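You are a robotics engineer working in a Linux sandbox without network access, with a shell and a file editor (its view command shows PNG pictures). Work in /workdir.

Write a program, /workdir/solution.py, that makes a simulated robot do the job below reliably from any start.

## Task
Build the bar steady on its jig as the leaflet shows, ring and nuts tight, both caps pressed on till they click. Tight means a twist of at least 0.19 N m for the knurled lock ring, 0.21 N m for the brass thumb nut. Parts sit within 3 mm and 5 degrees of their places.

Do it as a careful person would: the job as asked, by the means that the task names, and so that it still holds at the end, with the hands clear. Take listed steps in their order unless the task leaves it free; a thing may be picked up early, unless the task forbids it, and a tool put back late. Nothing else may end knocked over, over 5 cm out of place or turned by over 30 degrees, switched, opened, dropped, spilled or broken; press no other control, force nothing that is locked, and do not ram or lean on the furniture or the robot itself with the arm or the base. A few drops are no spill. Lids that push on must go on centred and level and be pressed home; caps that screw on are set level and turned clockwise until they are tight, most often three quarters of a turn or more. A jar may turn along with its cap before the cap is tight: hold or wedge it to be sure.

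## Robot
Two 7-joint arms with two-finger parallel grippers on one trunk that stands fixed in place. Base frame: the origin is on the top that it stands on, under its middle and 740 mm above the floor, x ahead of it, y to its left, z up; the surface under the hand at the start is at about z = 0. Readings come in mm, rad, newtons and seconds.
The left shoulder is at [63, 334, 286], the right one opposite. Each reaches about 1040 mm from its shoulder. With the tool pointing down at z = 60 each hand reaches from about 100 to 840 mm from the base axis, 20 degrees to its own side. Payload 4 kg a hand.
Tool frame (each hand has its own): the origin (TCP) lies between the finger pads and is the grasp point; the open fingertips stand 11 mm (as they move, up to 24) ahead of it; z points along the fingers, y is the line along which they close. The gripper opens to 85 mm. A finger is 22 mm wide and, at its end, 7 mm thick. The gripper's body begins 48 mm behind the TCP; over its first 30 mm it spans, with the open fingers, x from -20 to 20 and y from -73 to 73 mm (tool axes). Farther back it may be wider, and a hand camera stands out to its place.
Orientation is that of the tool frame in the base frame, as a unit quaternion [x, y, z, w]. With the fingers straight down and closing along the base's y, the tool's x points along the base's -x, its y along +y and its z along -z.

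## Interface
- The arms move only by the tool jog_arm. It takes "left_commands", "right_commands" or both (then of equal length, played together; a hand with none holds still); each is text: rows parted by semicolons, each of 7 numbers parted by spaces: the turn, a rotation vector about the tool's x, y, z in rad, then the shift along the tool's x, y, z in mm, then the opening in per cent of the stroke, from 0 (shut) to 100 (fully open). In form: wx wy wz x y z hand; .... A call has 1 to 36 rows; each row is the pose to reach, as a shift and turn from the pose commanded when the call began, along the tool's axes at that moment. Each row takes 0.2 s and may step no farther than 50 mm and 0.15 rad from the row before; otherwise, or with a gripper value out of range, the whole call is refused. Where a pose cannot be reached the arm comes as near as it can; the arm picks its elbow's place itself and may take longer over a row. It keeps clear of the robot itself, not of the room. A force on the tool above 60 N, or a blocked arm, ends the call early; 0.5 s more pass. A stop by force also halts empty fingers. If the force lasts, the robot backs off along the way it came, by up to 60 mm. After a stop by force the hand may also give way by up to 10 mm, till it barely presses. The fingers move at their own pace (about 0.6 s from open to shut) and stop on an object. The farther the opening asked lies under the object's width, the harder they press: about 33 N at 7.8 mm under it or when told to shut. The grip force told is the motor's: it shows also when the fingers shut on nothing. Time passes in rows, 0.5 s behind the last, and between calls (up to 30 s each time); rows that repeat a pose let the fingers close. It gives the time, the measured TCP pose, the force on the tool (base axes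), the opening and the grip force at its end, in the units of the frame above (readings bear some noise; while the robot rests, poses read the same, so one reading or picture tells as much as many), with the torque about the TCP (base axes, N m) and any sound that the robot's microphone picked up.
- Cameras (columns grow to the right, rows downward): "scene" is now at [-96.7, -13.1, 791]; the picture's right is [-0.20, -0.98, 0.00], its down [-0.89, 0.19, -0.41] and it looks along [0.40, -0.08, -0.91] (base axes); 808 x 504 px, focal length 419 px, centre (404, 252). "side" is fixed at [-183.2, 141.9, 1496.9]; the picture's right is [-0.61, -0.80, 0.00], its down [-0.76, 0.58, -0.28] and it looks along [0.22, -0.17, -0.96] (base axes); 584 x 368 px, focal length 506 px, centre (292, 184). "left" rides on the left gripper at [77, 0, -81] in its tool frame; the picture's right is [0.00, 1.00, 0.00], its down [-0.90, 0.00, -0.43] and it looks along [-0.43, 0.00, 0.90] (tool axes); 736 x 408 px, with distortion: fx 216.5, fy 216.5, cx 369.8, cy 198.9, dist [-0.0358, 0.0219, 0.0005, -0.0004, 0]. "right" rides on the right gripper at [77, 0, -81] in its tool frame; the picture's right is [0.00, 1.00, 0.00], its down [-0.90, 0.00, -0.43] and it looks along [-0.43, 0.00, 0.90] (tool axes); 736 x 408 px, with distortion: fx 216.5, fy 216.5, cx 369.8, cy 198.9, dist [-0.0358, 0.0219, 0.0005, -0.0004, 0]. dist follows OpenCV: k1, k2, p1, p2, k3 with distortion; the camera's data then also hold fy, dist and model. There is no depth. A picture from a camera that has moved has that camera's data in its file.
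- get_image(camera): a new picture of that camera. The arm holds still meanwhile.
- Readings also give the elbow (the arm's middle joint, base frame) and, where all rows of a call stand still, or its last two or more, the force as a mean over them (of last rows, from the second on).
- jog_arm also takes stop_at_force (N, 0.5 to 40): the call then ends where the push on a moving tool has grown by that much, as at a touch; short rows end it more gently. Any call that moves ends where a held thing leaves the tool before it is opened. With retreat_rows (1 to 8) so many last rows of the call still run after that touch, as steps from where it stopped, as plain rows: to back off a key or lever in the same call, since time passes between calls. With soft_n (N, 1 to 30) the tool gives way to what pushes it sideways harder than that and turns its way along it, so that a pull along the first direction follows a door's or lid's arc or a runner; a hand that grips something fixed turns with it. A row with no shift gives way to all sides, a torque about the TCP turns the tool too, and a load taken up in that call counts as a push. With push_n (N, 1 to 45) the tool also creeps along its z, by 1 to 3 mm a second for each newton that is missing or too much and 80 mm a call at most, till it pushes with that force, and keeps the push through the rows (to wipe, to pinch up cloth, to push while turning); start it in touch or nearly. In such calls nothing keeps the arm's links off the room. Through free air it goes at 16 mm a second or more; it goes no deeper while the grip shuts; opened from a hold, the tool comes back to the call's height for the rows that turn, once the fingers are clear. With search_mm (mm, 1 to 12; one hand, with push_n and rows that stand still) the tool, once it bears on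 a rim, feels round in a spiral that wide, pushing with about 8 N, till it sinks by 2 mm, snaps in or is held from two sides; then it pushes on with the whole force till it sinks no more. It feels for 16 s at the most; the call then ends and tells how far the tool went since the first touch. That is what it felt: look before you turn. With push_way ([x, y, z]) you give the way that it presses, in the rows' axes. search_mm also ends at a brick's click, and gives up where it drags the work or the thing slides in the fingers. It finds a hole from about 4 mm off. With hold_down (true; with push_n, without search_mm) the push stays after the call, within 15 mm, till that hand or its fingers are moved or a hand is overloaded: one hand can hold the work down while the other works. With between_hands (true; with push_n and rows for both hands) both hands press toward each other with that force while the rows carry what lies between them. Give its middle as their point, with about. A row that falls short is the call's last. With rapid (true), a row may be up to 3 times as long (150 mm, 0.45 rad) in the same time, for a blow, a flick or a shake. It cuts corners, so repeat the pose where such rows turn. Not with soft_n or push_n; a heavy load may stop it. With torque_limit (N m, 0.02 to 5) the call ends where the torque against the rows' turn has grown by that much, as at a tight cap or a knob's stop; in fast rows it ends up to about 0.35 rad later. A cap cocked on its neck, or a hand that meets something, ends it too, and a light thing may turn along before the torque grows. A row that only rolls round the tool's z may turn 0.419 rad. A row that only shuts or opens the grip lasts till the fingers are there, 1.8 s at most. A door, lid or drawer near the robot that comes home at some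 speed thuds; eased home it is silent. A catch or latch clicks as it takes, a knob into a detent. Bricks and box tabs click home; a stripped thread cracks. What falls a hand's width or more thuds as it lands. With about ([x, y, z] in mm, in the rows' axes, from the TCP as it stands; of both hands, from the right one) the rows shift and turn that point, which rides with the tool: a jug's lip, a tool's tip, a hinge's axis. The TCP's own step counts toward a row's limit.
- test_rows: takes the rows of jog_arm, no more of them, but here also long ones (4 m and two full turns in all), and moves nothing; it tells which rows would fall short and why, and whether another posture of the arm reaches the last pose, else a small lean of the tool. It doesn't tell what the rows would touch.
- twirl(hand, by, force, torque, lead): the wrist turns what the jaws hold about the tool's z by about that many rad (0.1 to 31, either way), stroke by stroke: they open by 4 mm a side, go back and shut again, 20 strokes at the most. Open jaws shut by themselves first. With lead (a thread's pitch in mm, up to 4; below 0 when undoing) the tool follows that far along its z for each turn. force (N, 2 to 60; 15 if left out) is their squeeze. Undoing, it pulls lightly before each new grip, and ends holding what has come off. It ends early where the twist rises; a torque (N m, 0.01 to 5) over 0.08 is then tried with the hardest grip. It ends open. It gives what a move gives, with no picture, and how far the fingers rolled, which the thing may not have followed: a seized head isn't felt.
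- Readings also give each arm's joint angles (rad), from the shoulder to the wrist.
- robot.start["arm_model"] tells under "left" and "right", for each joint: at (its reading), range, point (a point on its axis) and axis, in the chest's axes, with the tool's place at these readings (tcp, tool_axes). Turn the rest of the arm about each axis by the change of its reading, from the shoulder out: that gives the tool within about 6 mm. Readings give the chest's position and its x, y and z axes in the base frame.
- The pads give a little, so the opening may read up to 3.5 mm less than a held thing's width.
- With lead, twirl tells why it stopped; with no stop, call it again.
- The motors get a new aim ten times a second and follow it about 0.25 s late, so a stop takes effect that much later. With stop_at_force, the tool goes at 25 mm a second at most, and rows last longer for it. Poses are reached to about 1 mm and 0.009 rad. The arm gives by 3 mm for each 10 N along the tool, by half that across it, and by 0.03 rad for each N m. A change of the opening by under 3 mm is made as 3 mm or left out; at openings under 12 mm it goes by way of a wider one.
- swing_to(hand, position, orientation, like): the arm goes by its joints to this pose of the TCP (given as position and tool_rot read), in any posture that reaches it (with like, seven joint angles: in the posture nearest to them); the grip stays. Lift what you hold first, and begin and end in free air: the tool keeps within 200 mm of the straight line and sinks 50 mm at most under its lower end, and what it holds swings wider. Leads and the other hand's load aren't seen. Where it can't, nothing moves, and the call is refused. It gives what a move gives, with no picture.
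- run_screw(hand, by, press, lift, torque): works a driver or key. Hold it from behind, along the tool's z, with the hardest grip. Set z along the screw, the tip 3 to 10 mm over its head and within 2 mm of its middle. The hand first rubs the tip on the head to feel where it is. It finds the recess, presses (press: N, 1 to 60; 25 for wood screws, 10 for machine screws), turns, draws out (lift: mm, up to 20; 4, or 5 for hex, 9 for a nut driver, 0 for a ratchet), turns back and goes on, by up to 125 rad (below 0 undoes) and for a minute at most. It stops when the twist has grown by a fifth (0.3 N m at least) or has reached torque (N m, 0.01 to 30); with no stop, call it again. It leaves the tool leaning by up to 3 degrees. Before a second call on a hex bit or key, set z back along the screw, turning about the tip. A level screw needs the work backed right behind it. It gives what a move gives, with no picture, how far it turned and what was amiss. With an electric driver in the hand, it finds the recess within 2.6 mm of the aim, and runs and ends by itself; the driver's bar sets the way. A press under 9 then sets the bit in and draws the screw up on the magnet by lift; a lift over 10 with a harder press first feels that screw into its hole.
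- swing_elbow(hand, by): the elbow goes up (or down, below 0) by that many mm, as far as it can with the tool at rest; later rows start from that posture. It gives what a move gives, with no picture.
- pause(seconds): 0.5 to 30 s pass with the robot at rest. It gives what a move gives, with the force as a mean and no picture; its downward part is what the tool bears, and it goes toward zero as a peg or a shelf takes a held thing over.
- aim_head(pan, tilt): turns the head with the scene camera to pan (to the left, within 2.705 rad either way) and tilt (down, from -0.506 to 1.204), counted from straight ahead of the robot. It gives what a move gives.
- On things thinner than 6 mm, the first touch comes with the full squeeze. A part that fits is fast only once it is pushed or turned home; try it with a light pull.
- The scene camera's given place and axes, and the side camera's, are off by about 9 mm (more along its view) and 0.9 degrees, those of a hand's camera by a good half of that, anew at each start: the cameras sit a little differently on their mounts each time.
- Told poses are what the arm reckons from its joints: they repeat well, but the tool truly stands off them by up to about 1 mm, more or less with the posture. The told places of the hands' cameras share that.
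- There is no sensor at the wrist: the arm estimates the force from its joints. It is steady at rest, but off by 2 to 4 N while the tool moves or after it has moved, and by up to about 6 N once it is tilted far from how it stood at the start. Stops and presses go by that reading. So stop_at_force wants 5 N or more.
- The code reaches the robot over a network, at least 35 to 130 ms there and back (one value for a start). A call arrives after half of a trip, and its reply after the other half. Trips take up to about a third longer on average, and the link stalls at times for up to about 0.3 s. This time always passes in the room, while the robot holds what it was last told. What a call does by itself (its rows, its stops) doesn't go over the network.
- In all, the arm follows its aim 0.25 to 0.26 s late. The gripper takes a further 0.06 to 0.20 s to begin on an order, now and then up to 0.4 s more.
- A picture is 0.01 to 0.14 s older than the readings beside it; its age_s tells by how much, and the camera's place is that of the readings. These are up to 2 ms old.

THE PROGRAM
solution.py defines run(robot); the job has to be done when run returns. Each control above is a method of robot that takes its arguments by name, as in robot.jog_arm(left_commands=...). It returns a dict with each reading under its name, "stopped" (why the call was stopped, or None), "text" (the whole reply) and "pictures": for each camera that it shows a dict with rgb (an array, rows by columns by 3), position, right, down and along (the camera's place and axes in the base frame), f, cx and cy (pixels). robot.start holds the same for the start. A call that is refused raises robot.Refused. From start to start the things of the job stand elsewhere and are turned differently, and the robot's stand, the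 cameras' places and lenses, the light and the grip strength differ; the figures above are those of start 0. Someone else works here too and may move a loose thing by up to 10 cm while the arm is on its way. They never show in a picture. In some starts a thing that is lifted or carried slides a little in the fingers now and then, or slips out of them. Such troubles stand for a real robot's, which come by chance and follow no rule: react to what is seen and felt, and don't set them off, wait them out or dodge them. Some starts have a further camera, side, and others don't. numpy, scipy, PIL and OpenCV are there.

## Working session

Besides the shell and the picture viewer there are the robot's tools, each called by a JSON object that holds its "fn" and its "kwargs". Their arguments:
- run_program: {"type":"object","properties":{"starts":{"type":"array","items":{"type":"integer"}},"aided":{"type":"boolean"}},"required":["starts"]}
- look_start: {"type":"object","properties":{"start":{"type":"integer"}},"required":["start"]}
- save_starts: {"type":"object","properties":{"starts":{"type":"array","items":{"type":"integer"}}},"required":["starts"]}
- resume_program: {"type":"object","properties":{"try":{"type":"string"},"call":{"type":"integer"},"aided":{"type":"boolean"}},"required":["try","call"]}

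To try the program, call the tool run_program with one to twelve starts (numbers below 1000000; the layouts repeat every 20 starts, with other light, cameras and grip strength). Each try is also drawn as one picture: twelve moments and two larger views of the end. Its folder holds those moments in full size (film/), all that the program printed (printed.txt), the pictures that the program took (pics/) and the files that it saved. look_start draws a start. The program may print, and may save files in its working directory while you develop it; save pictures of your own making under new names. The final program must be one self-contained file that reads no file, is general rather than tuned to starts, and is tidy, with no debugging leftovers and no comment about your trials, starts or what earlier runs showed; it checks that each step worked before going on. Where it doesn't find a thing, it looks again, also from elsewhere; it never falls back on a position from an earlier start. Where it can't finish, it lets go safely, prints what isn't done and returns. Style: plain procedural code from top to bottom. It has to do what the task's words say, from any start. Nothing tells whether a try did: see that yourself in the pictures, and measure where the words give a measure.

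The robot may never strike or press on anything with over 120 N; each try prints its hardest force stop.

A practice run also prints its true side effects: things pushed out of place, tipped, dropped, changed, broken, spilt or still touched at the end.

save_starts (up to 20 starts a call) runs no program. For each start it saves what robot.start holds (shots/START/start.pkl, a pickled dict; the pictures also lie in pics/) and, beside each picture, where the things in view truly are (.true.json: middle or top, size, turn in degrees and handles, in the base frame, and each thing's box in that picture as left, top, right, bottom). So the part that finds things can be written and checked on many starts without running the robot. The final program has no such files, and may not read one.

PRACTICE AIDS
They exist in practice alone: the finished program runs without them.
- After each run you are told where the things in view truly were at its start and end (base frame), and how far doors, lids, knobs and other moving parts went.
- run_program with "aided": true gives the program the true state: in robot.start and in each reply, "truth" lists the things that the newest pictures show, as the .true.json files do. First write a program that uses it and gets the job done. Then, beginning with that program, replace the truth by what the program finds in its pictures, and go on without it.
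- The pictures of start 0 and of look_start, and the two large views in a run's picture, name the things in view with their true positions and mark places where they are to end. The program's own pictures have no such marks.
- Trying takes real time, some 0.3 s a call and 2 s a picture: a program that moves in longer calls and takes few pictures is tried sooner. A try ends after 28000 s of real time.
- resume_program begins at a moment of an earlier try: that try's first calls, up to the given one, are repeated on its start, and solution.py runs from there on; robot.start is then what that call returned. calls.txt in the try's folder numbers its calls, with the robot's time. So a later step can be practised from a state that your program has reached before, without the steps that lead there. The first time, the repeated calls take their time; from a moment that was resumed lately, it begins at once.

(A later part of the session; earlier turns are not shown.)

```bash
cd /workdir; cat src/p3_parts.py src/p5_look.py
```

```text
# ---------------------------------------------------------------- the parts
# A part's frame has its origin under its middle. The housing's x leads away from the grease lug.

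def drum(radius, high):
    """Balls that fill a round part."""
    size = min(radius, high / 2, 12) + 1
    count = int(7 * (radius + 1 - size) / size) + 1
    places = np.vstack([ring_points(radius + 1 - size, z, count) for z in np.unique([size - 1, high + 1 - size])])
    return np.column_stack([places, np.full(len(places), size)])


def kind_of_part(width, high, hold, share, stencil, outline, balls=None, period=0):
    """`hold` is the fingertips' height on the part, `share` how much of its outline shows as edges, and `period`
    the turn after which it looks the same (0: any)."""
    return SimpleNamespace(width=width, high=high, hold=hold, share=share, stencil=stencil, outline=np.vstack(outline),
                           balls=drum(width / 2, high) if balls is None else balls, period=period)


def halo(radius, high):
    """Points just round the picture of a round part whose x leads toward the camera."""
    points = ring_points(radius, 0, 16)
    return points + high * UP * (points[:, :1] < 0)


def rims(foot, high, *radii):
    """The edges of a round part: the circles on its top, and the foot of its outer wall."""
    return [arc(radius, high, high) for radius in radii] + [arc(radii[0], np.nan, foot)]


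HOLES = grid([-40.6, -13.5, 13.5, 40.6], [0], [8])
ARM_EDGES = np.vstack([side((34, -13), (68, -13), 10, 10, 8), side((68, 13), (34, 13), 10, 10, 8),
                       arc(13, 10, 10, 70, 0, -90, 90)])
KINDS = {
    "sleeve": kind_of_part(
        25, 70, 45, 0.7,
        [("brass", ring_points(11.2, 70)), ("dark", ring_points(6, 70, 6)), ("not bench", ring_points(14, 3)),
         ("not blue", ring_points(14, 3)), ("bench", np.vstack([halo(21, 0)[[0, 1, 2, 3, 4, 12, 13, 14, 15]]])),
         ("bench", np.vstack([halo(17.5, 70)[5:12], grid([0], [-17.5, 17.5], [35, 52, 70])]))],
        [arc(12.5, 70, 70), arc(10, 70, 70), arc(16, np.nan, 1.5)], chain((0, 0, 8), (0, 0, 60), 15, 5)),
    "housing": kind_of_part(
        58.5, 50, 28, 0.75,
        [("paint", ring_points(26.5, 50)), ("blue", ring_points(26.5, 30)), ("not bench", three_times(grid([45, 60, 75], [-7, 7], [10]))),
         ("bench", three_times(grid([58, 72], [-24, 24], [5]))), ("not bench", np.array([[-42, 0, 10], [-50, 0, 16]])),
         ("bench", three_times(grid([-45, -55], [0], [10]))[2:]), ("nipple", grid([-50], [0], [14, 20]))],
        [arc(29.3, 50, 50), arc(23.7, 50, 50)] + [turned(ARM_EDGES, heading) for heading in ARM_HEADINGS],
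        np.vstack([drum(29.3, 50), [-48, 0, 5, 13]] + [chain(arm / 2, arm, 14, 4) for arm in three_times(STUD + 2 * UP)]),
        360),
    "bearing": kind_of_part(
        47, 12, 5, 0.85,
        [("red", ring_points(18, 12)), ("not red", ring_points(7, 12, 6)), ("bench", halo(29, 12))],
        rims(0, 12, 23.5, 20.8, 15.2, 12.6)),
    "spacer": kind_of_part(
        47, 12, 5, 0.6,
        [("black", ring_points(21.2, 12)), ("bench", grid([0, 6], [-6, 6], [12])), ("bench", halo(28.5, 12))],
        rims(0, 12, 23.5, 19) + [arc(23.5, 12, 0), arc(19, 0, 12)]),
    "lock ring": kind_of_part(
        56, 18, 4, 0.85,
        [("steel", ring_points(24, 18)), ("steel", ring_points(17, 18)), ("bench", halo(33, 18))],
        rims(6, 18, 28, 13)),
    "link": kind_of_part(
        25, 8, 0.5, 0.9,
        [("paint", grid([-27, 0, 27], [0], [8])), ("paint", grid([-45, -20, 20, 45], [-8.5, 8.5], [8])), ("dot", HOLES),
         ("not blue", grid([-40, -20, 0, 20, 40], [-20, 20], [4])), ("not blue", grid([-62, 62], [-5, 5], [4]))],
        [side((-40, -12.5), (40, -12.5), 8, 8, 14), side((40, 12.5), (-40, 12.5), 8, 8, 14),
         arc(12.5, 8, 8, 40.8, 0, -90, 90), arc(12.5, 8, 8, -40.8, 0, 90, 270)] + [arc(4.35, 8, 8, x) for x in HOLES[:, 0]],
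        grid(np.linspace(-47, 47, 11), [-6.5, 6.5], [1.5], [6.5]), 180),
    "nut": kind_of_part(
        28, 16, 3, 0.8,
        [("brass", ring_points(9.5, 16)), ("dot", ring_points(1, 16, 4)), ("bench", halo(19, 16))],
        rims(5, 16, 14, 4.2)),
    "red cap": kind_of_part(
        14, 15, 5, 0.75,
        [("red", ring_points(3.5, 15, 6)), ("red", ring_points(3.5, 7, 6)), ("bench", halo(12, 15))],
        rims(0, 15, 7)),
    "yellow cap": kind_of_part(
        27, 20, 10, 0.75,
        [("yellow", ring_points(9.5, 20)), ("not dot", ring_points(1, 20, 4)), ("bench", halo(18.5, 20))],
        rims(8, 20, 13.4)),
}


def balls_of(thing):
    return balls_at(thing.pose, KINDS[thing.kind].balls)


def clouds_of(kind, pose):
    """Clouds of points that outline a part."""
    part = KINDS[kind]
    if kind == "link":
        return [from_frame(pose, grid([-55, 55], [-14, 14], [0, 9]))]
    clouds = [np.vstack([ring_points(part.width / 2 + 3, z) for z in (0, part.high + 1)])]
    if kind == "housing":
        clouds += [grid([20, 85], [-15, 15], [0, 14]) @ about_z(heading).T for heading in ARM_HEADINGS]
    return [from_frame(pose, cloud) for cloud in clouds]


def things_balls(but=None):
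    """The balls of all that is known to stand on the bench and on the jig."""
    return np.vstack([job.rest] + [balls_of(thing) for thing in job.loose + job.built if thing is not but])


def overlap(thing, second):
    return gap_between(balls_of(thing), balls_of(second)) < 0


def fit_part(view, kind, pose):
    """A part fitted to the edges near a pose, on the level that suits them best."""
    part, fits = KINDS[kind], []
    for level in (REST_HIGH, 0.0) if kind == "link" else (0.0,):
        sight = pose[:3] + part.high * UP - view.place
        around = grid(np.linspace(-6, 6, 17), np.linspace(-6, 6, 17), [0]) + sight * (level - pose[2]) / sight[2]
        start = [*sharpest(view, part.outline, about_z(pose[3]), pose[:3] + around), pose[3]]
        fits.append(fit_pose(view, part.outline, start, (2, 2, 1e-3, 3 if part.period else 1e-3), (2, 2, 1.5)))
    return max(fits, key=lambda fit: fit[1])


def find_parts(view, spots):
    """The parts that a picture shows on some spots of the bench, the likeliest first."""
    found, kept = [], []
    toward = np.degrees(np.arctan2(*(view.place - spots)[:, 1::-1].T))
    for kind, part in KINDS.items():
        poses = np.column_stack([spots + (REST_HIGH / 2 * UP if kind == "link" else 0), toward])
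        if part.period:
            poses = poses[likeness(view, [("paint", np.array([[0, 0, 8]]))] if kind == "link" else part.stencil[:1], poses) > 0.5]
            poses = (poses[:, None] + grid([0], [0], [0], np.arange(0, part.period, 7.5))).reshape(-1, 4)
        scores = likeness(view, part.stencil, poses)
        for _ in range(5):
            if not len(scores) or scores.max() < 0.65:
                break
            pose, score = best_pose(view, part.stencil, poses[[scores.argmax()]], 3, 7.5 * bool(part.period))
            if score > 0.84:
                fitted, share = fit_part(view, kind, pose)
                found.append(SimpleNamespace(kind=kind, pose=fitted, doubt=4 * (1 - score) + 2 * max(part.share - share, 0)))
            scores[np.linalg.norm(poses[:, :2] - pose[:2], axis=1) < 30] = 0
    for thing in sorted(found, key=lambda thing: thing.doubt):
        if thing.doubt < 0.7 and not any(overlap(thing, better) for better in kept):
            kept.append(thing)
    return kept


def holds_on(hand, kind, pose, things, headings=None, tilts=(0,), play=PLAY):
    """The ways in which a hand can come to a part standing at a pose and hold it, the easiest first."""
    part = KINDS[kind]
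    if headings is None:
        headings = pose[3] + np.arange(0, 360, 180 if kind == "link" else 15)
    headings, tilts = grid(headings, tilts).T
    axes = pointing_down(headings, tilts)
    corner = 1.5 + 11 * np.abs(np.sin(np.radians(tilts))) - min(pose[2], 5)
    places = pose[:3] + np.maximum(part.hold, corner)[:, None] * UP - fingertip(part.width) * axes[:, :, 2]
    joints, ok = inverse(hand, np.vstack([places, places - BACK * axes[:, :, 2]]), np.vstack([axes, axes]))
    near, far = np.split(joints, 2)
    ok = np.all(np.split(ok, 2), 0) & (np.abs(near - far).max(1) < 1.0)
    holds = []
    for k in np.flatnonzero(ok):
        gap = clearance(hand, np.linspace(near[k], far[k], 6), hand_balls(part.width + play), things).min()
        tried = sum(hand == by and np.linalg.norm(places[k] - place) < 30 and np.abs(axes[k] - turn).max() < 0.5
                    for by, place, turn in job.failed)
        cost = (abs(tilts[k]) / 10 + (tilts[k] < 0) + 4 * ramp(gap, 20, 0) + 2 * ramp(abs(near[k, 5]), 0.25, 0.05)
                + 0.2 * abs(near[k, 6] - joints_now(hand)[6]) + 2 * ramp(abs(near[k, 6]), 2.4, 3)
                + 3 * ramp(abs(near[k, 0]), 1.6, 2.4) + 8 * tried)
        if gap > 0:
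            holds.append(SimpleNamespace(hand=hand, place=places[k], axes=axes[k], heading=headings[k], tilt=tilts[k],
                                         roll=near[k, 6], cost=cost))
    return sorted(holds, key=lambda hold: hold.cost)
# ---------------------------------------------------------------- looking

BENCH = np.stack(np.meshgrid(np.arange(*BENCH_X, 4), np.arange(*BENCH_Y, 4), 0, indexing="ij"), -1)[:, :, 0]


def roomy(hand, places, axes, margin=25):
    """Which of some tool poses the hand can take with room to spare."""
    joints, ok = inverse(hand, places, axes)
    return ok & (clearance(hand, joints, hand_balls(STROKE), things_balls()) > margin)


def parking_place(hand):
    """A folded pose on an arm's own side, as far from the jig and the other arm as the room allows."""
    bearings = np.arange(-165, 166, 15)
    places, axes = round_base(hand, bearings, 250, 400), pointing_down(bearings)
    sectors = ndimage.label(roomy(hand, places, axes, 30))[0]
    if not sectors.any():
        raise Trouble(f"there is no room to put the {hand} arm away")
    bearing = np.degrees(joints_now(hand)[0]) * job.arms[hand].axes[0, 2]
    near = sectors[np.where(sectors > 0, np.abs(bearings - bearing), np.inf).argmin()]
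    away = np.linalg.norm(places - job.jig[:3], axis=1) + np.linalg.norm(places - job.arms[other(hand)].points[0], axis=1)
    best = np.where(sectors == near, away, 0).argmax()
    return places[best], axes[best]


def park(hand):
    if not job.parked[hand]:
        job.parking[hand] = job.parking.get(hand) or parking_place(hand)
        swing(hand, *job.parking[hand])
        job.parked[hand], job.idle[hand] = True, arm_now(hand)


def go(hand, place, axes):
    """Brings a hand to a pose, with the other arm out of its way."""
    park(other(hand))
    job.parked[hand] = False
    swing(hand, place, axes)


def own_hand(hand):
    """Clouds of points that outline the fingers and the palm of a hand."""
    half, tip = width_now(hand) / 2, fingertip(width_now(hand))
    finger = np.vstack([grid([-12, 12], [half - 1, half + 9], [tip + 1, tip - 38]), grid([-14, 14], [half + 18], [tip - 38])])
    knuckle = np.vstack([grid([-15, 15], [half - 1, half + 18], [tip - 34]), grid([-20, 20], [0, 0.46 * half + 52], [-52])])
    clouds = [finger, knuckle, finger * [1, -1, 1], knuckle * [1, -1, 1], grid([-22, 22], [-45, 45], [-42, -52])]
    return [cloud @ axes_now(hand).T + place_now(hand) for cloud in clouds]


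def picture(camera):
    view = view_of(job.robot.get_image(camera=camera)["pictures"][camera], job.fix[camera])
    add_plain_layers(view)
    return without(view, own_hand(camera)) if camera in HANDS else view


def bench_spots():
    return from_frame(job.jig, BENCH.reshape(-1, 3))


def open_bench(view):
    """Adds the colour layers to a view. Returns which spots of the bench it shows, and which with something on them."""
    plate = grid(PLATE_X, PLATE_Y, [0, PLATE_TOP])
    leaflet = np.vstack([grid(np.linspace(x, LEAFLET_DEEP, 6), np.linspace(-LEAFLET_HALF, LEAFLET_HALF, 9), [z])
                         for z in np.linspace(0, LEAFLET_HIGH, 6) for x in [z * np.tan(LEAFLET_LEAN)]])
    bodies = np.vstack([MAST[:-5] - [0, 0, 0, 6]] + [arm_now(hand)[:23] - [0, 0, 0, 6] for hand in HANDS])
    view.open = outside_of(view, [from_frame(job.jig, plate), from_frame(on_pose(job.jig, job.leaflet), leaflet),
                                  *as_clouds(bodies), *built_clouds()])
    view.range = min(2.7 * view.f, 1.6 * view.place[2])
    pixel = pixels_of(view, bench_spots() + 8 * UP)
    shown = view.open[pixel] & (np.linalg.norm(bench_spots() - view.place, axis=1) < view.range)
    green = shown & (view.layers["green"][pixel] > 0.5)
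    add_colour_layers(view, np.median(view.rgb[pixel][green] if green.sum() > 50 else view.rgb.reshape(-1, 3), 0))
    view.layers["bench"][~view.open] = 0.75
    view.layers["steel"][~view.open] = 0.2
    view.layers["brass"][~view.open] *= 0.8
    view.layers["paint"][~view.open] = view.layers["blue"][~view.open]
    return shown.reshape(BENCH.shape[:2]), (shown & (view.layers["not bench"][pixel] > 0.45)).reshape(BENCH.shape[:2])


def built_clouds():
    return [cloud for thing in job.built for cloud in clouds_of(thing.kind, thing.pose)]


def look(camera):
    """Takes a picture, and brings what is known of the bench and its loose parts up to date with it."""
    view = picture(camera)
    shown, taken = open_bench(view)
    found = find_parts(view, bench_spots()[(shown & ndimage.maximum_filter(taken, 11)).ravel()])

    def is_outdated(thing):
        balls = balls_of(thing)
        in_view = (view.open[pixels_of(view, as_clouds(balls).reshape(-1, 3))].all()
                   and np.linalg.norm(thing.pose[:3] - view.place) < 0.9 * view.range)
        return in_view or any(overlap(thing, new) or (new.kind == thing.kind and np.linalg.norm((new.pose - thing.pose)[:2]) < 35)
                              for new in found)

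    job.loose = found + [thing for thing in job.loose if not is_outdated(thing)]
    job.bare[shown], job.unseen[ndimage.minimum_filter(shown, 9)] = ~taken[shown], False
    return found


def look_from_above():
    """Looks the bench over with the scene camera, both arms being out of the way."""
    for hand in HANDS:
        park(hand)
    for pan in (-1.0, 1.0, 0.0):
        noted(job.robot.aim_head(pan=pan, tilt=1.15))
        look("scene")


def look_for(kind):
    """Looks from above, and then with the hands wherever the bench has not been seen, till a part of a kind shows."""
    job.unseen = np.ones(BENCH.shape[:2], bool)
    look_from_above()
    bearings, radii, turns = grid(np.arange(-160, 161, 20), [210, 330, 450, 570], [0, 180]).T
    axes, lookouts = pointing_down(bearings + turns), []
    for hand in HANDS:
        places = round_base(hand, bearings, radii[:, None], 230)
        lookouts += [(hand, places[k], axes[k]) for k in np.flatnonzero(roomy(hand, places, axes, 30))]
    middles = np.array([place + 30 * turn[:, 0] for _, place, turn in lookouts])
    offsets = bench_spots()[:, :2] - middles[:, None, :2]
    in_sight = (np.abs(offsets @ np.array([turn[:2, :2] for _, _, turn in lookouts])) < [130, 230]).all(2)
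    likely = ramp(np.linalg.norm(bench_spots() - job.jig[:3], axis=1), 700, 300) * (room_gap(np.column_stack([bench_spots(), np.zeros(BENCH[..., 0].size)])) > 20)
    for _ in range(18):
        if any(thing.kind == kind for thing in job.loose):
            return
        best = (in_sight @ (likely * (job.unseen.ravel() + 0.03))).argmax()
        likely[in_sight[best]] *= 0.4
        with suppress(Trouble):
            go(*lookouts[best])
            look(lookouts[best][0])
    raise Trouble(f"no {kind} is to be seen", 5)


def jig_views(hand, count):
    """Tool poses, as unlike each other as can be, from which a hand's camera sees the jig."""
    headings, tilts, distances = grid(np.arange(0, 360, 30), [-20, 0, 20], [130, 210]).T
    axes = pointing_down(headings, tilts)
    places = job.jig[:3] - 25 * axes[:, :, 0] - distances[:, None] * axes[:, :, 2]
    ok = roomy(hand, places, axes, 35) & (np.abs(inverse(hand, places, axes)[0][:, 6]) < 2.6)
    traits = np.column_stack([axes[:, :2, 1], tilts / 50, distances / 130])[ok]
    chosen = [0]
    while len(chosen) < min(count, ok.sum()):
        chosen.append(np.linalg.norm(traits[:, None] - traits[chosen], axis=2).min(1).argmax())
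    chosen = np.flatnonzero(ok)[chosen] if ok.any() else np.zeros(0, int)
    chosen = chosen[np.argsort(inverse(hand, places[chosen], axes[chosen])[0][:, 6])]
    return list(zip(places[chosen], axes[chosen]))


def find_workplace():
    """Finds the jig and the leaflet with the scene camera."""
    for pan in (None, 0.0, 0.5, -0.5, 1.0, -1.0):
        if pan is not None:
            noted(job.robot.aim_head(pan=pan, tilt=1.1))
        view = picture("scene")
        jig, score = find_jig(view)
        if score > 0.6:
            job.leaflet, job.jig = find_leaflet(view, jig)[0], jig * [1, 1, 0, 1]
            return
    raise Trouble("the jig is not to be seen")


def calibrate():
    """Measures on the jig how each camera sits on its mount, and where the jig stands."""
    fits = []
    for hand in HANDS:
        park(other(hand))
        views, poses = [], []
        for place, axes in jig_views(hand, 5):
            with suppress(Trouble):
                go(hand, place, axes)
                view = picture(hand)
                pose, score = find_jig(view, job.jig)
                if score > 0.5:
                    views.append(view)
                    poses.append(pose)
        if views:
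            job.fix[hand], pose, share = fit_camera(views, poses)
            fits.append((len(views) * share, pose))
    if not fits:
        raise Trouble("neither hand's camera gets to see the jig")
    job.jig = max(fits, key=lambda fit: fit[0])[1]
    for hand in HANDS:
        park(hand)
    view = picture("scene")
    pose, score = find_jig(view, job.jig)
    if score > 0.6:
        job.fix["scene"] = fit_camera([view], [pose], job.jig)[0]
```

```bash
cd /workdir; cat src/p6_fetch.py src/p7_fit.py src/p8_run.py
```

```text
# ---------------------------------------------------------------- fetching
# `job.grip` is the pose of the held part in the level frame of the tool that holds it.

def tool_pose(hand):
    return np.array([*place_now(hand), heading_of(axes_now(hand))])


def held_pose(hand):
    return on_pose(tool_pose(hand), job.grip)


def note_grip(hand, kind, pose):
    job.grip = np.array([*into_frame(tool_pose(hand), pose[:3]), pose[3] - tool_pose(hand)[3]])
    balls = balls_at(pose, KINDS[kind].balls)
    job.load[hand] = np.column_stack([(balls[:, :3] - place_now(hand)) @ axes_now(hand), balls[:, 3]])


def has_hold(hand, kind):
    return -3.5 < width_now(hand) - KINDS[kind].width < 2


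def let_go(hand, play=14):
    set_opening(hand, width_now(hand) + play)
    job.load[hand], job.held = np.zeros((0, 4)), None


def draw_back(hand, distance=BACK):
    return move(hand, place_now(hand) - distance * axes_now(hand)[:, 2], axes_now(hand))


def feel_to(hand, place, axes):
    """Moves the tool to a place, or until it bears on something; returns how far it stays from the place."""
    left = np.linalg.norm(place - place_now(hand))
    while True:
        stopped = move(hand, place, axes, step=5, stop_at_force=7)["stopped"]
        before, left = left, np.linalg.norm(place - place_now(hand))
        if not stopped or left < 1.5 or before - left < 1.5:
            return left


def shift_in_fingers(view, hand, way, low, high):
    """How far the held part sits along a way from where it is thought to, and how well the edges bear that out."""
    outline, pose = KINDS[job.held.kind].outline, held_pose(hand)
    turn, across = about_z(pose[3]), axes_now(hand)[:, 1]
    start = sharpest(view, outline, turn, pose[:3] + np.arange(low, high, 0.5)[:, None] * way)
    (along, _), share = fit_outline(outline, lambda trial: [(view, turn, start + trial @ [way, across])], (0, 0), (2, 1), (2, 1.5))
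    return (start - pose[:3]) @ way + along, share


def come_close(hold, thing):
    """Brings a hand before a part and looks at it from there. Returns the hold and the part as now seen."""
    for _ in range(3):
        go(hold.hand, hold.place - BACK * hold.axes[:, 2], hold.axes)
        alike = [new for new in look(hold.hand) if new.kind == thing.kind and np.linalg.norm((new.pose - thing.pose)[:2]) < 40]
        if not alike:
            job.loose = [old for old in job.loose if old is not thing]
            raise Trouble(f"the {thing.kind} is not where it was seen")
        new = min(alike, key=lambda new: np.linalg.norm((new.pose - thing.pose)[:2]))
        turn = wrapped(new.pose[3] - thing.pose[3], KINDS[new.kind].period) if KINDS[new.kind].period else 0
        holds = holds_on(hold.hand, new.kind, new.pose, things_balls(new), [hold.heading + turn], [hold.tilt])
        if not holds:
            raise Trouble(f"there is no room to take the {thing.kind} from this side")
        if np.linalg.norm(holds[0].place - hold.place) < 15 and abs(turn) < 10:
            return holds[0], new
        hold, thing = holds[0], new
    raise Trouble(f"the {thing.kind} does not stay where it is seen")


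def pick_up(hold, thing):
    hand, kind = hold.hand, thing.kind
    job.failed.append((hand, hold.place, hold.axes))
    hold, thing = come_close(hold, thing)
    set_opening(hand, KINDS[kind].width + PLAY)
    if not can_move(hand, hold.place, hold.axes):
        raise Trouble(f"the {hand} hand does not reach the {kind}")
    move(hand, hold.place - 75 * hold.axes[:, 2], hold.axes)
    job.low = hand
    if any(feel_to(hand, hold.place - short * hold.axes[:, 2], hold.axes) > 3 for short in (8, 0)):
        raise Trouble(f"the hand met something on its way to the {kind}")
    set_opening(hand, 0)
    job.held = SimpleNamespace(kind=kind, hand=hand, tilt=hold.tilt)
    note_grip(hand, kind, thing.pose)
    job.grip[1] = 0
    shift, share = shift_in_fingers(picture(hand), hand, about_z(hold.heading)[:, 0], -6, 6)
    trace("grip", kind, shift=shift, share=share, tilt=hold.tilt)
    if not has_hold(hand, kind) or (abs(shift) > 4 and not hold.tilt):
        let_go(hand, PLAY)
        draw_back(hand)
        job.low = None
        look(hand)
        raise Trouble(f"the fingers did not close on the middle of the {kind}")
    job.grip[0] += shift * (not hold.tilt)
    job.failed.pop()
    job.loose = [old for old in job.loose if old is not thing]
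    if thing.pose[2] > REST_HIGH - 2 and kind == "link":
        job.rest = np.vstack([job.rest, balls_of(thing) - [0, 0, 8, 0]])
    draw_back(hand)
    job.low = None
    if not has_hold(hand, kind):
        raise Trouble(f"the {kind} slipped out of the fingers")


def free_spot(takers):
    """A pose on the bare bench where the held part can be set down and one of some hands can take it from above."""
    kind, hand = job.held.kind, job.held.hand
    room = 4 * ndimage.distance_transform_edt(np.pad(ndimage.median_filter(job.bare, 3), 1))[1:-1, 1:-1]
    spots, room = from_frame(job.jig, BENCH[::6, ::6].reshape(-1, 3)), room[::6, ::6].ravel()
    size = np.linalg.norm(KINDS[kind].balls[:, :2], axis=1).max() + 12
    reach = np.max([np.abs(np.linalg.norm(spots - round_base(side, [0], 0, 0), axis=1) - 460) for side in {hand, takers[0]}], 0)
    merit = np.minimum(room - size, 50) - 0.4 * np.maximum(reach - 120, 0) - 0.03 * np.linalg.norm(spots - job.jig[:3], axis=1)
    things = things_balls()
    for k in [k for k in np.argsort(-merit) if room[k] > size + 8][:60]:
        for hold in holds_on(hand, kind, np.array([*spots[k], 0]), things, np.arange(0, 360, 30), [job.held.tilt])[:4]:
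            pose = np.array([*spots[k], hold.heading + job.grip[3]])
            if gap_between(balls_at(pose, KINDS[kind].balls), things) > 15 and any(holds_on(taker, kind, pose, things) for taker in takers):
                return pose, hold
    raise Trouble(f"there is no free spot for the {kind}")


def set_down(takers):
    """Stands the held part on a free spot of the bench."""
    kind, hand = job.held.kind, job.held.hand
    pose, hold = free_spot(takers)
    place = pose[:3] - about_z(hold.heading) @ job.grip[:3]
    go(hand, place - BACK * hold.axes[:, 2], hold.axes)
    if not has_hold(hand, kind):
        raise Trouble(f"the {kind} slipped out of the fingers")
    job.low = hand
    move(hand, place + 30 * UP, hold.axes)
    feel_to(hand, place - 4 * UP, hold.axes)
    let_go(hand, PLAY)
    job.loose.append(SimpleNamespace(kind=kind, pose=pose, doubt=0))
    draw_back(hand)
    job.low = None


def fetch(kind, seat, placings):
    """Ends with a part of a kind held from above, in a way that suits one of the holds `placings` at its seat.

    A part that can't be taken so where it lies is first carried to a free spot.
    """
    period, takers = KINDS[kind].period, list(dict.fromkeys(hold.hand for hold in placings))

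    def cost(hold, thing):
        suits = [placing.cost for placing in placings if placing.hand == hold.hand and not hold.tilt
                 and (period < 360 or abs(wrapped(placing.heading - seat[3] - hold.heading + thing.pose[3])) < 5)]
        return hold.cost + 2 * thing.doubt + min(suits + [placings[0].cost + 6]), bool(suits)

    for _ in range(3):
        if not any(thing.kind == kind for thing in job.loose):
            look_for(kind)
        options = [(*cost(hold, thing), hold, thing) for thing in job.loose if thing.kind == kind for hand in HANDS
                   for hold in holds_on(hand, kind, thing.pose, things_balls(thing), tilts=TILTS)]
        if not options:
            job.loose = [thing for thing in job.loose if thing.kind != kind]
            raise Trouble(f"neither hand can take the {kind} where it lies")
        _, suits, hold, thing = min(options, key=lambda option: option[0])
        pick_up(hold, thing)
        if suits:
            return
        set_down(takers)
    raise Trouble(f"no hand gets a hold on the {kind} that suits its place")


# ---------------------------------------------------------------- putting parts on

def step_of(kind, place, heading, entry, seat, lead=0.0):
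    """A part's final pose on the jig, the height at which its foot meets the work, and at which it is let go."""
    return SimpleNamespace(kind=kind, pose=np.array([*place, heading], float), entry=entry, seat=seat, lead=lead,
                           clicks=kind.endswith("cap"))


STEPS = [
    step_of("sleeve", 12 * UP, 0, 34, 12),
    step_of("housing", 12 * UP, 0, 82, 12),
    step_of("bearing", 20 * UP, 0, 82, 57),
    step_of("spacer", 32 * UP, 0, 82, 57),
    step_of("bearing", 44 * UP, 0, 82, 57),
    step_of("lock ring", 57 * UP, 0, 82, 61, 1.5),
    *[step_of("link", about_z(turn) @ (STUD + PILLAR) / 2 + 22 * UP, turn + 90, 36, 22) for turn in ARM_HEADINGS],
    *[step_of("nut", about_z(turn) @ STUD + 30 * UP, 0, 36, 36, 1.25) for turn in ARM_HEADINGS],
    step_of("red cap", NIPPLE + 30 * UP, 0, 38, 30),
    step_of("yellow cap", 74 * UP, 0, 82, 74),
]


def seat_of(step, jig):
    """The pose in which a step's part is let go. Parts on the housing follow its turn between the jig's pins."""
    pose = np.array([*step.pose[:2], step.seat, step.pose[3]])
    return on_pose(jig, on_pose(np.array([0, 0, 0, job.housing_turn]), pose))


def placings_for(step, hands=HANDS):
    holds = [hold for hand in hands for hold in holds_on(hand, step.kind, seat_of(step, job.jig), things_balls(), play=12)]
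    if step.lead:
        holds = [hold for hold in holds if with_stroke(hold, holds) >= 30]
    if not holds:
        raise Trouble(f"no hand gets to the place of the {step.kind}")
    return sorted(holds, key=lambda hold: hold.cost)


def with_stroke(hold, holds):
    """Notes and returns how far a hand can turn clockwise from a hold; a short stroke makes the hold dearer."""
    hold.stroke = 0
    while hold.stroke < 165 and any(
            then.hand == hold.hand and abs(wrapped(hold.heading - hold.stroke - 15 - then.heading)) < 1
            and abs(abs(then.roll - hold.roll) - np.radians(hold.stroke + 15)) < 0.5 and abs(then.roll) < 2.75 for then in holds):
        hold.stroke += 15
    hold.cost += (165 - hold.stroke) / 20
    return hold.stroke


def jig_in(view, kind, pose):
    """The jig's pose as a hand's picture shows it round what is built and round one more part."""
    clear = without(view, built_clouds() + clouds_of(kind, pose))
    jig, share = fit_pose(clear, jig_outline(), job.jig, (2, 2, 2, 0.5), (3, 2, 1.5))
    return jig if share > 0.4 else job.jig


def measure(hand):
    """Measures in one picture how far the held part has slid in the fingers; returns the jig's pose in that picture."""
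    view = picture(hand)
    slide, share = shift_in_fingers(view, hand, UP, -14, 3)
    if share > 0.35 and abs(slide) > 1.2:
        job.grip[2] += slide
    jig = jig_in(view, job.held.kind, held_pose(hand))
    trace("measure", job.held.kind, slide=slide, share=share, jig=jig - job.jig)
    return jig


def tool_for(hold, seat, height):
    """The tool's place and axes, much as in a hold, that bring the held part over its seat with its foot at a height."""
    period = KINDS[job.held.kind].period
    heading = hold.heading + (wrapped(seat[3] - hold.heading - job.grip[3], period) if period else 0)
    return np.array([*seat[:2], height]) - about_z(heading) @ job.grip[:3], pointing_down(heading)


def push(hand, force, **extras):
    return jog(hand, [[0] * 6] * 3, push_n=force, **extras)


def put_on(step, hold):
    """Brings the held part over its place and lowers it to its seat, feeling for the way in where it meets a rim."""
    hand, kind = hold.hand, step.kind

    def is_home():
        trace("touch", kind, miss=held_pose(hand)[:3] - seat[:3], sounds=job.sounds)
        if not has_hold(hand, kind):
            raise Trouble(f"the {kind} slipped out of the fingers")
        return "snap" in job.sounds if step.clicks else held_pose(hand)[2] < seat[2] + 2.5

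    go(hand, hold.place + BACK * UP, hold.axes)
    job.low, seat = hand, seat_of(step, job.jig)
    for _ in range(2):
        move(hand, *tool_for(hold, seat, step.entry + 17), step=25)
        if not has_hold(hand, kind):
            raise Trouble(f"the {kind} slipped out of the fingers")
        seat, job.sounds = seat_of(step, measure(hand)), ""
        move(hand, *tool_for(hold, seat, step.entry + 5))
        if feel_to(hand, *tool_for(hold, seat, seat[2] - 5)) < 1.5 and step.lead:
            raise Trouble(f"the {kind} does not meet its thread")
        if is_home():
            return
        for extras in ({}, {"search_mm": 4}):
            push(hand, 16 if step.clicks else 11, **extras)
            if is_home():
                return
        move(hand, place_now(hand) + (step.entry + 8 - held_pose(hand)[2]) * UP, axes_now(hand), step=10)
    raise Trouble(f"the {kind} does not go on", 2)


def roll(hand, angle, sink=0.0):
    """Turns the tool clockwise about its axis while it sinks; returns the twist that it reads at the end."""
    shares = np.linspace(0, 1, int(abs(angle) / 0.41) + 2)[1:]
    return jog(hand, [[0, 0, share * angle, 0, 0, share * sink] for share in shares])[hand + "_moment"][2]


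def screw_on(step, hold):
    """Runs the held part down its thread stroke by stroke, till the fingers slip on it with their hardest grip."""
    hand, stroke, middle = hold.hand, np.radians(hold.stroke), place_now(hold.hand) + about_z(hold.heading) @ job.grip[:3] * [1, 1, 0]
    travel, pitch, parts = step.seat - step.pose[2], step.lead / (2 * np.pi), int(np.ceil(stroke / 0.75))
    rolled, twists, running = 0.0, [], []
    while rolled * pitch < travel + 3.5 * step.lead:
        if rolled:
            roll(hand, -stroke)
            move(hand, middle - min(rolled * pitch, travel) * UP, hold.axes)
            set_opening(hand, 0)
            if not has_hold(hand, step.kind):
                let_go(hand, PLAY)
                raise Trouble(f"the {step.kind} is gone from its thread")
        twists += [roll(hand, stroke / parts, stroke / parts * pitch * (rolled * pitch < travel)) for _ in range(parts)]
        rolled += stroke
        let_go(hand, 11)
        if rolled * pitch < travel - 0.7 * step.lead:
            running = list(twists)
        elif rolled * pitch > travel + 0.9 * step.lead:
            trace("twist", step.kind, turns=rolled / 2 / np.pi, twist=np.mean(twists[-12:]) - np.mean(running), free=np.mean(running))
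            if np.mean(twists[-12:]) - np.mean(running) > 0.12:
                return
    raise Trouble(f"the {step.kind} does not get tight", 3)


def tamp(step, hand):
    """Makes sure with the fingertips that a part let go in the housing's bore has gone down below its rim."""
    draw_back(hand, 24)
    set_opening(hand, 36)
    place = np.array([*place_now(hand)[:2], HOUSING_TOP + fingertip(36)])
    feel_to(hand, place - 3 * UP, axes_now(hand))
    trace("tamp", step.kind, miss=place_now(hand)[2] - place[2])
    if place_now(hand)[2] > place[2] + 2.5:
        push(hand, 15)
        trace("tamp", step.kind, miss=place_now(hand)[2] - place[2])
    if place_now(hand)[2] > place[2] + 2.5:
        raise Trouble(f"the {step.kind} sticks in the housing's mouth", 10)


def check(step, hand):
    """Looks at a part that has been put on, and notes it as built."""
    view, part = picture(hand), KINDS[step.kind]
    jig = jig_in(view, step.kind, on_pose(job.jig, step.pose))
    wanted = on_pose(jig, on_pose(np.array([0, 0, 0, job.housing_turn]), step.pose))
    pose, share = fit_pose(view, part.outline, wanted, (2, 2, 2, 2 if part.period else 1e-3), (2, 2, 1.5))
    trace("check", step.kind, miss=pose - wanted, share=share)
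    if step.kind == "housing":
        job.housing_turn = np.clip(pose[3] - jig[3], -1.5, 1.5)
    job.built.append(SimpleNamespace(kind=step.kind, pose=on_pose(job.jig, step.pose)))


def do_step(step):
    placings, seat = placings_for(step), seat_of(step, job.jig)
    fetch(step.kind, seat, placings)
    hand, period = job.held.hand, KINDS[step.kind].period
    hold = min((hold for hold in placings_for(step, [hand])
                if not period or abs(wrapped(hold.heading + job.grip[3] - seat[3], period)) < 10), key=lambda hold: hold.cost, default=None)
    if hold is None:
        raise Trouble(f"the {step.kind} is not held as its place needs")
    put_on(step, hold)
    if step.lead:
        screw_on(step, hold)
    else:
        let_go(hand, 11)
    if step.kind in ("bearing", "spacer"):
        tamp(step, hand)
    draw_back(hand, 70)
    job.low = None
    check(step, hand)


# ---------------------------------------------------------------- the job

PATIENCE = 10


def begin(robot):
    start = robot.start
    chest, chest_axes = np.array(start["chest position"], float), np.array(start["chest axes"], float)
    vars(job).update(robot=robot, now=start, sounds="", chance=np.random.default_rng(0), arms={}, parking={},
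                     loose=[], built=[], failed=[], rest=np.array([[0, 0, -1e3, 1]]), held=None, low=None, housing_turn=0.0,
                     bare=np.zeros(BENCH.shape[:2], bool), unseen=np.ones(BENCH.shape[:2], bool),
                     parked=dict.fromkeys(HANDS, False), opening=dict.fromkeys(HANDS, STROKE),
                     load=dict.fromkeys(HANDS, np.zeros((0, 4))), fix=dict.fromkeys(HANDS + ("scene",), np.zeros(7)))
    for hand in HANDS:
        model = {name: np.array(value, float) for name, value in start["arm_model"][hand].items()}
        job.arms[hand] = SimpleNamespace(at=model["at"], range=model["range"], points=model["point"] @ chest_axes + chest,
                                         axes=model["axis"] @ chest_axes, tcp=model["tcp"] @ chest_axes + chest,
                                         tool_axes=(model["tool_axes"] @ chest_axes).T)
    job.idle = {hand: arm_now(hand) for hand in HANDS}


def clear_up():
    """After a mishap: draws the hand back from the work, and sets down what it still holds."""
    if job.held and not has_hold(job.held.hand, job.held.kind):
        let_go(job.held.hand)
    if job.low:
        draw_back(job.low)
        job.low = None
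    if job.held:
        set_down([job.held.hand])


def with_retries(step):
    patience = PATIENCE
    while True:
        try:
            clear_up()
            return do_step(step)
        except Trouble as trouble:
            patience -= trouble.weight
            if patience <= 0:
                raise
            print(f"{trouble}; trying again")


def run(robot):
    begin(robot)
    try:
        find_workplace()
        calibrate()
        for step in STEPS:
            with_retries(step)
    except (Trouble, robot.Refused) as trouble:
        print(f"Stopped: {trouble}. Not done:", ", ".join(step.kind for step in STEPS[len(job.built):]))
    for hand in HANDS * hasattr(job, "jig"):
        with suppress(Trouble, robot.Refused):
            clear_up()
            park(hand)
```

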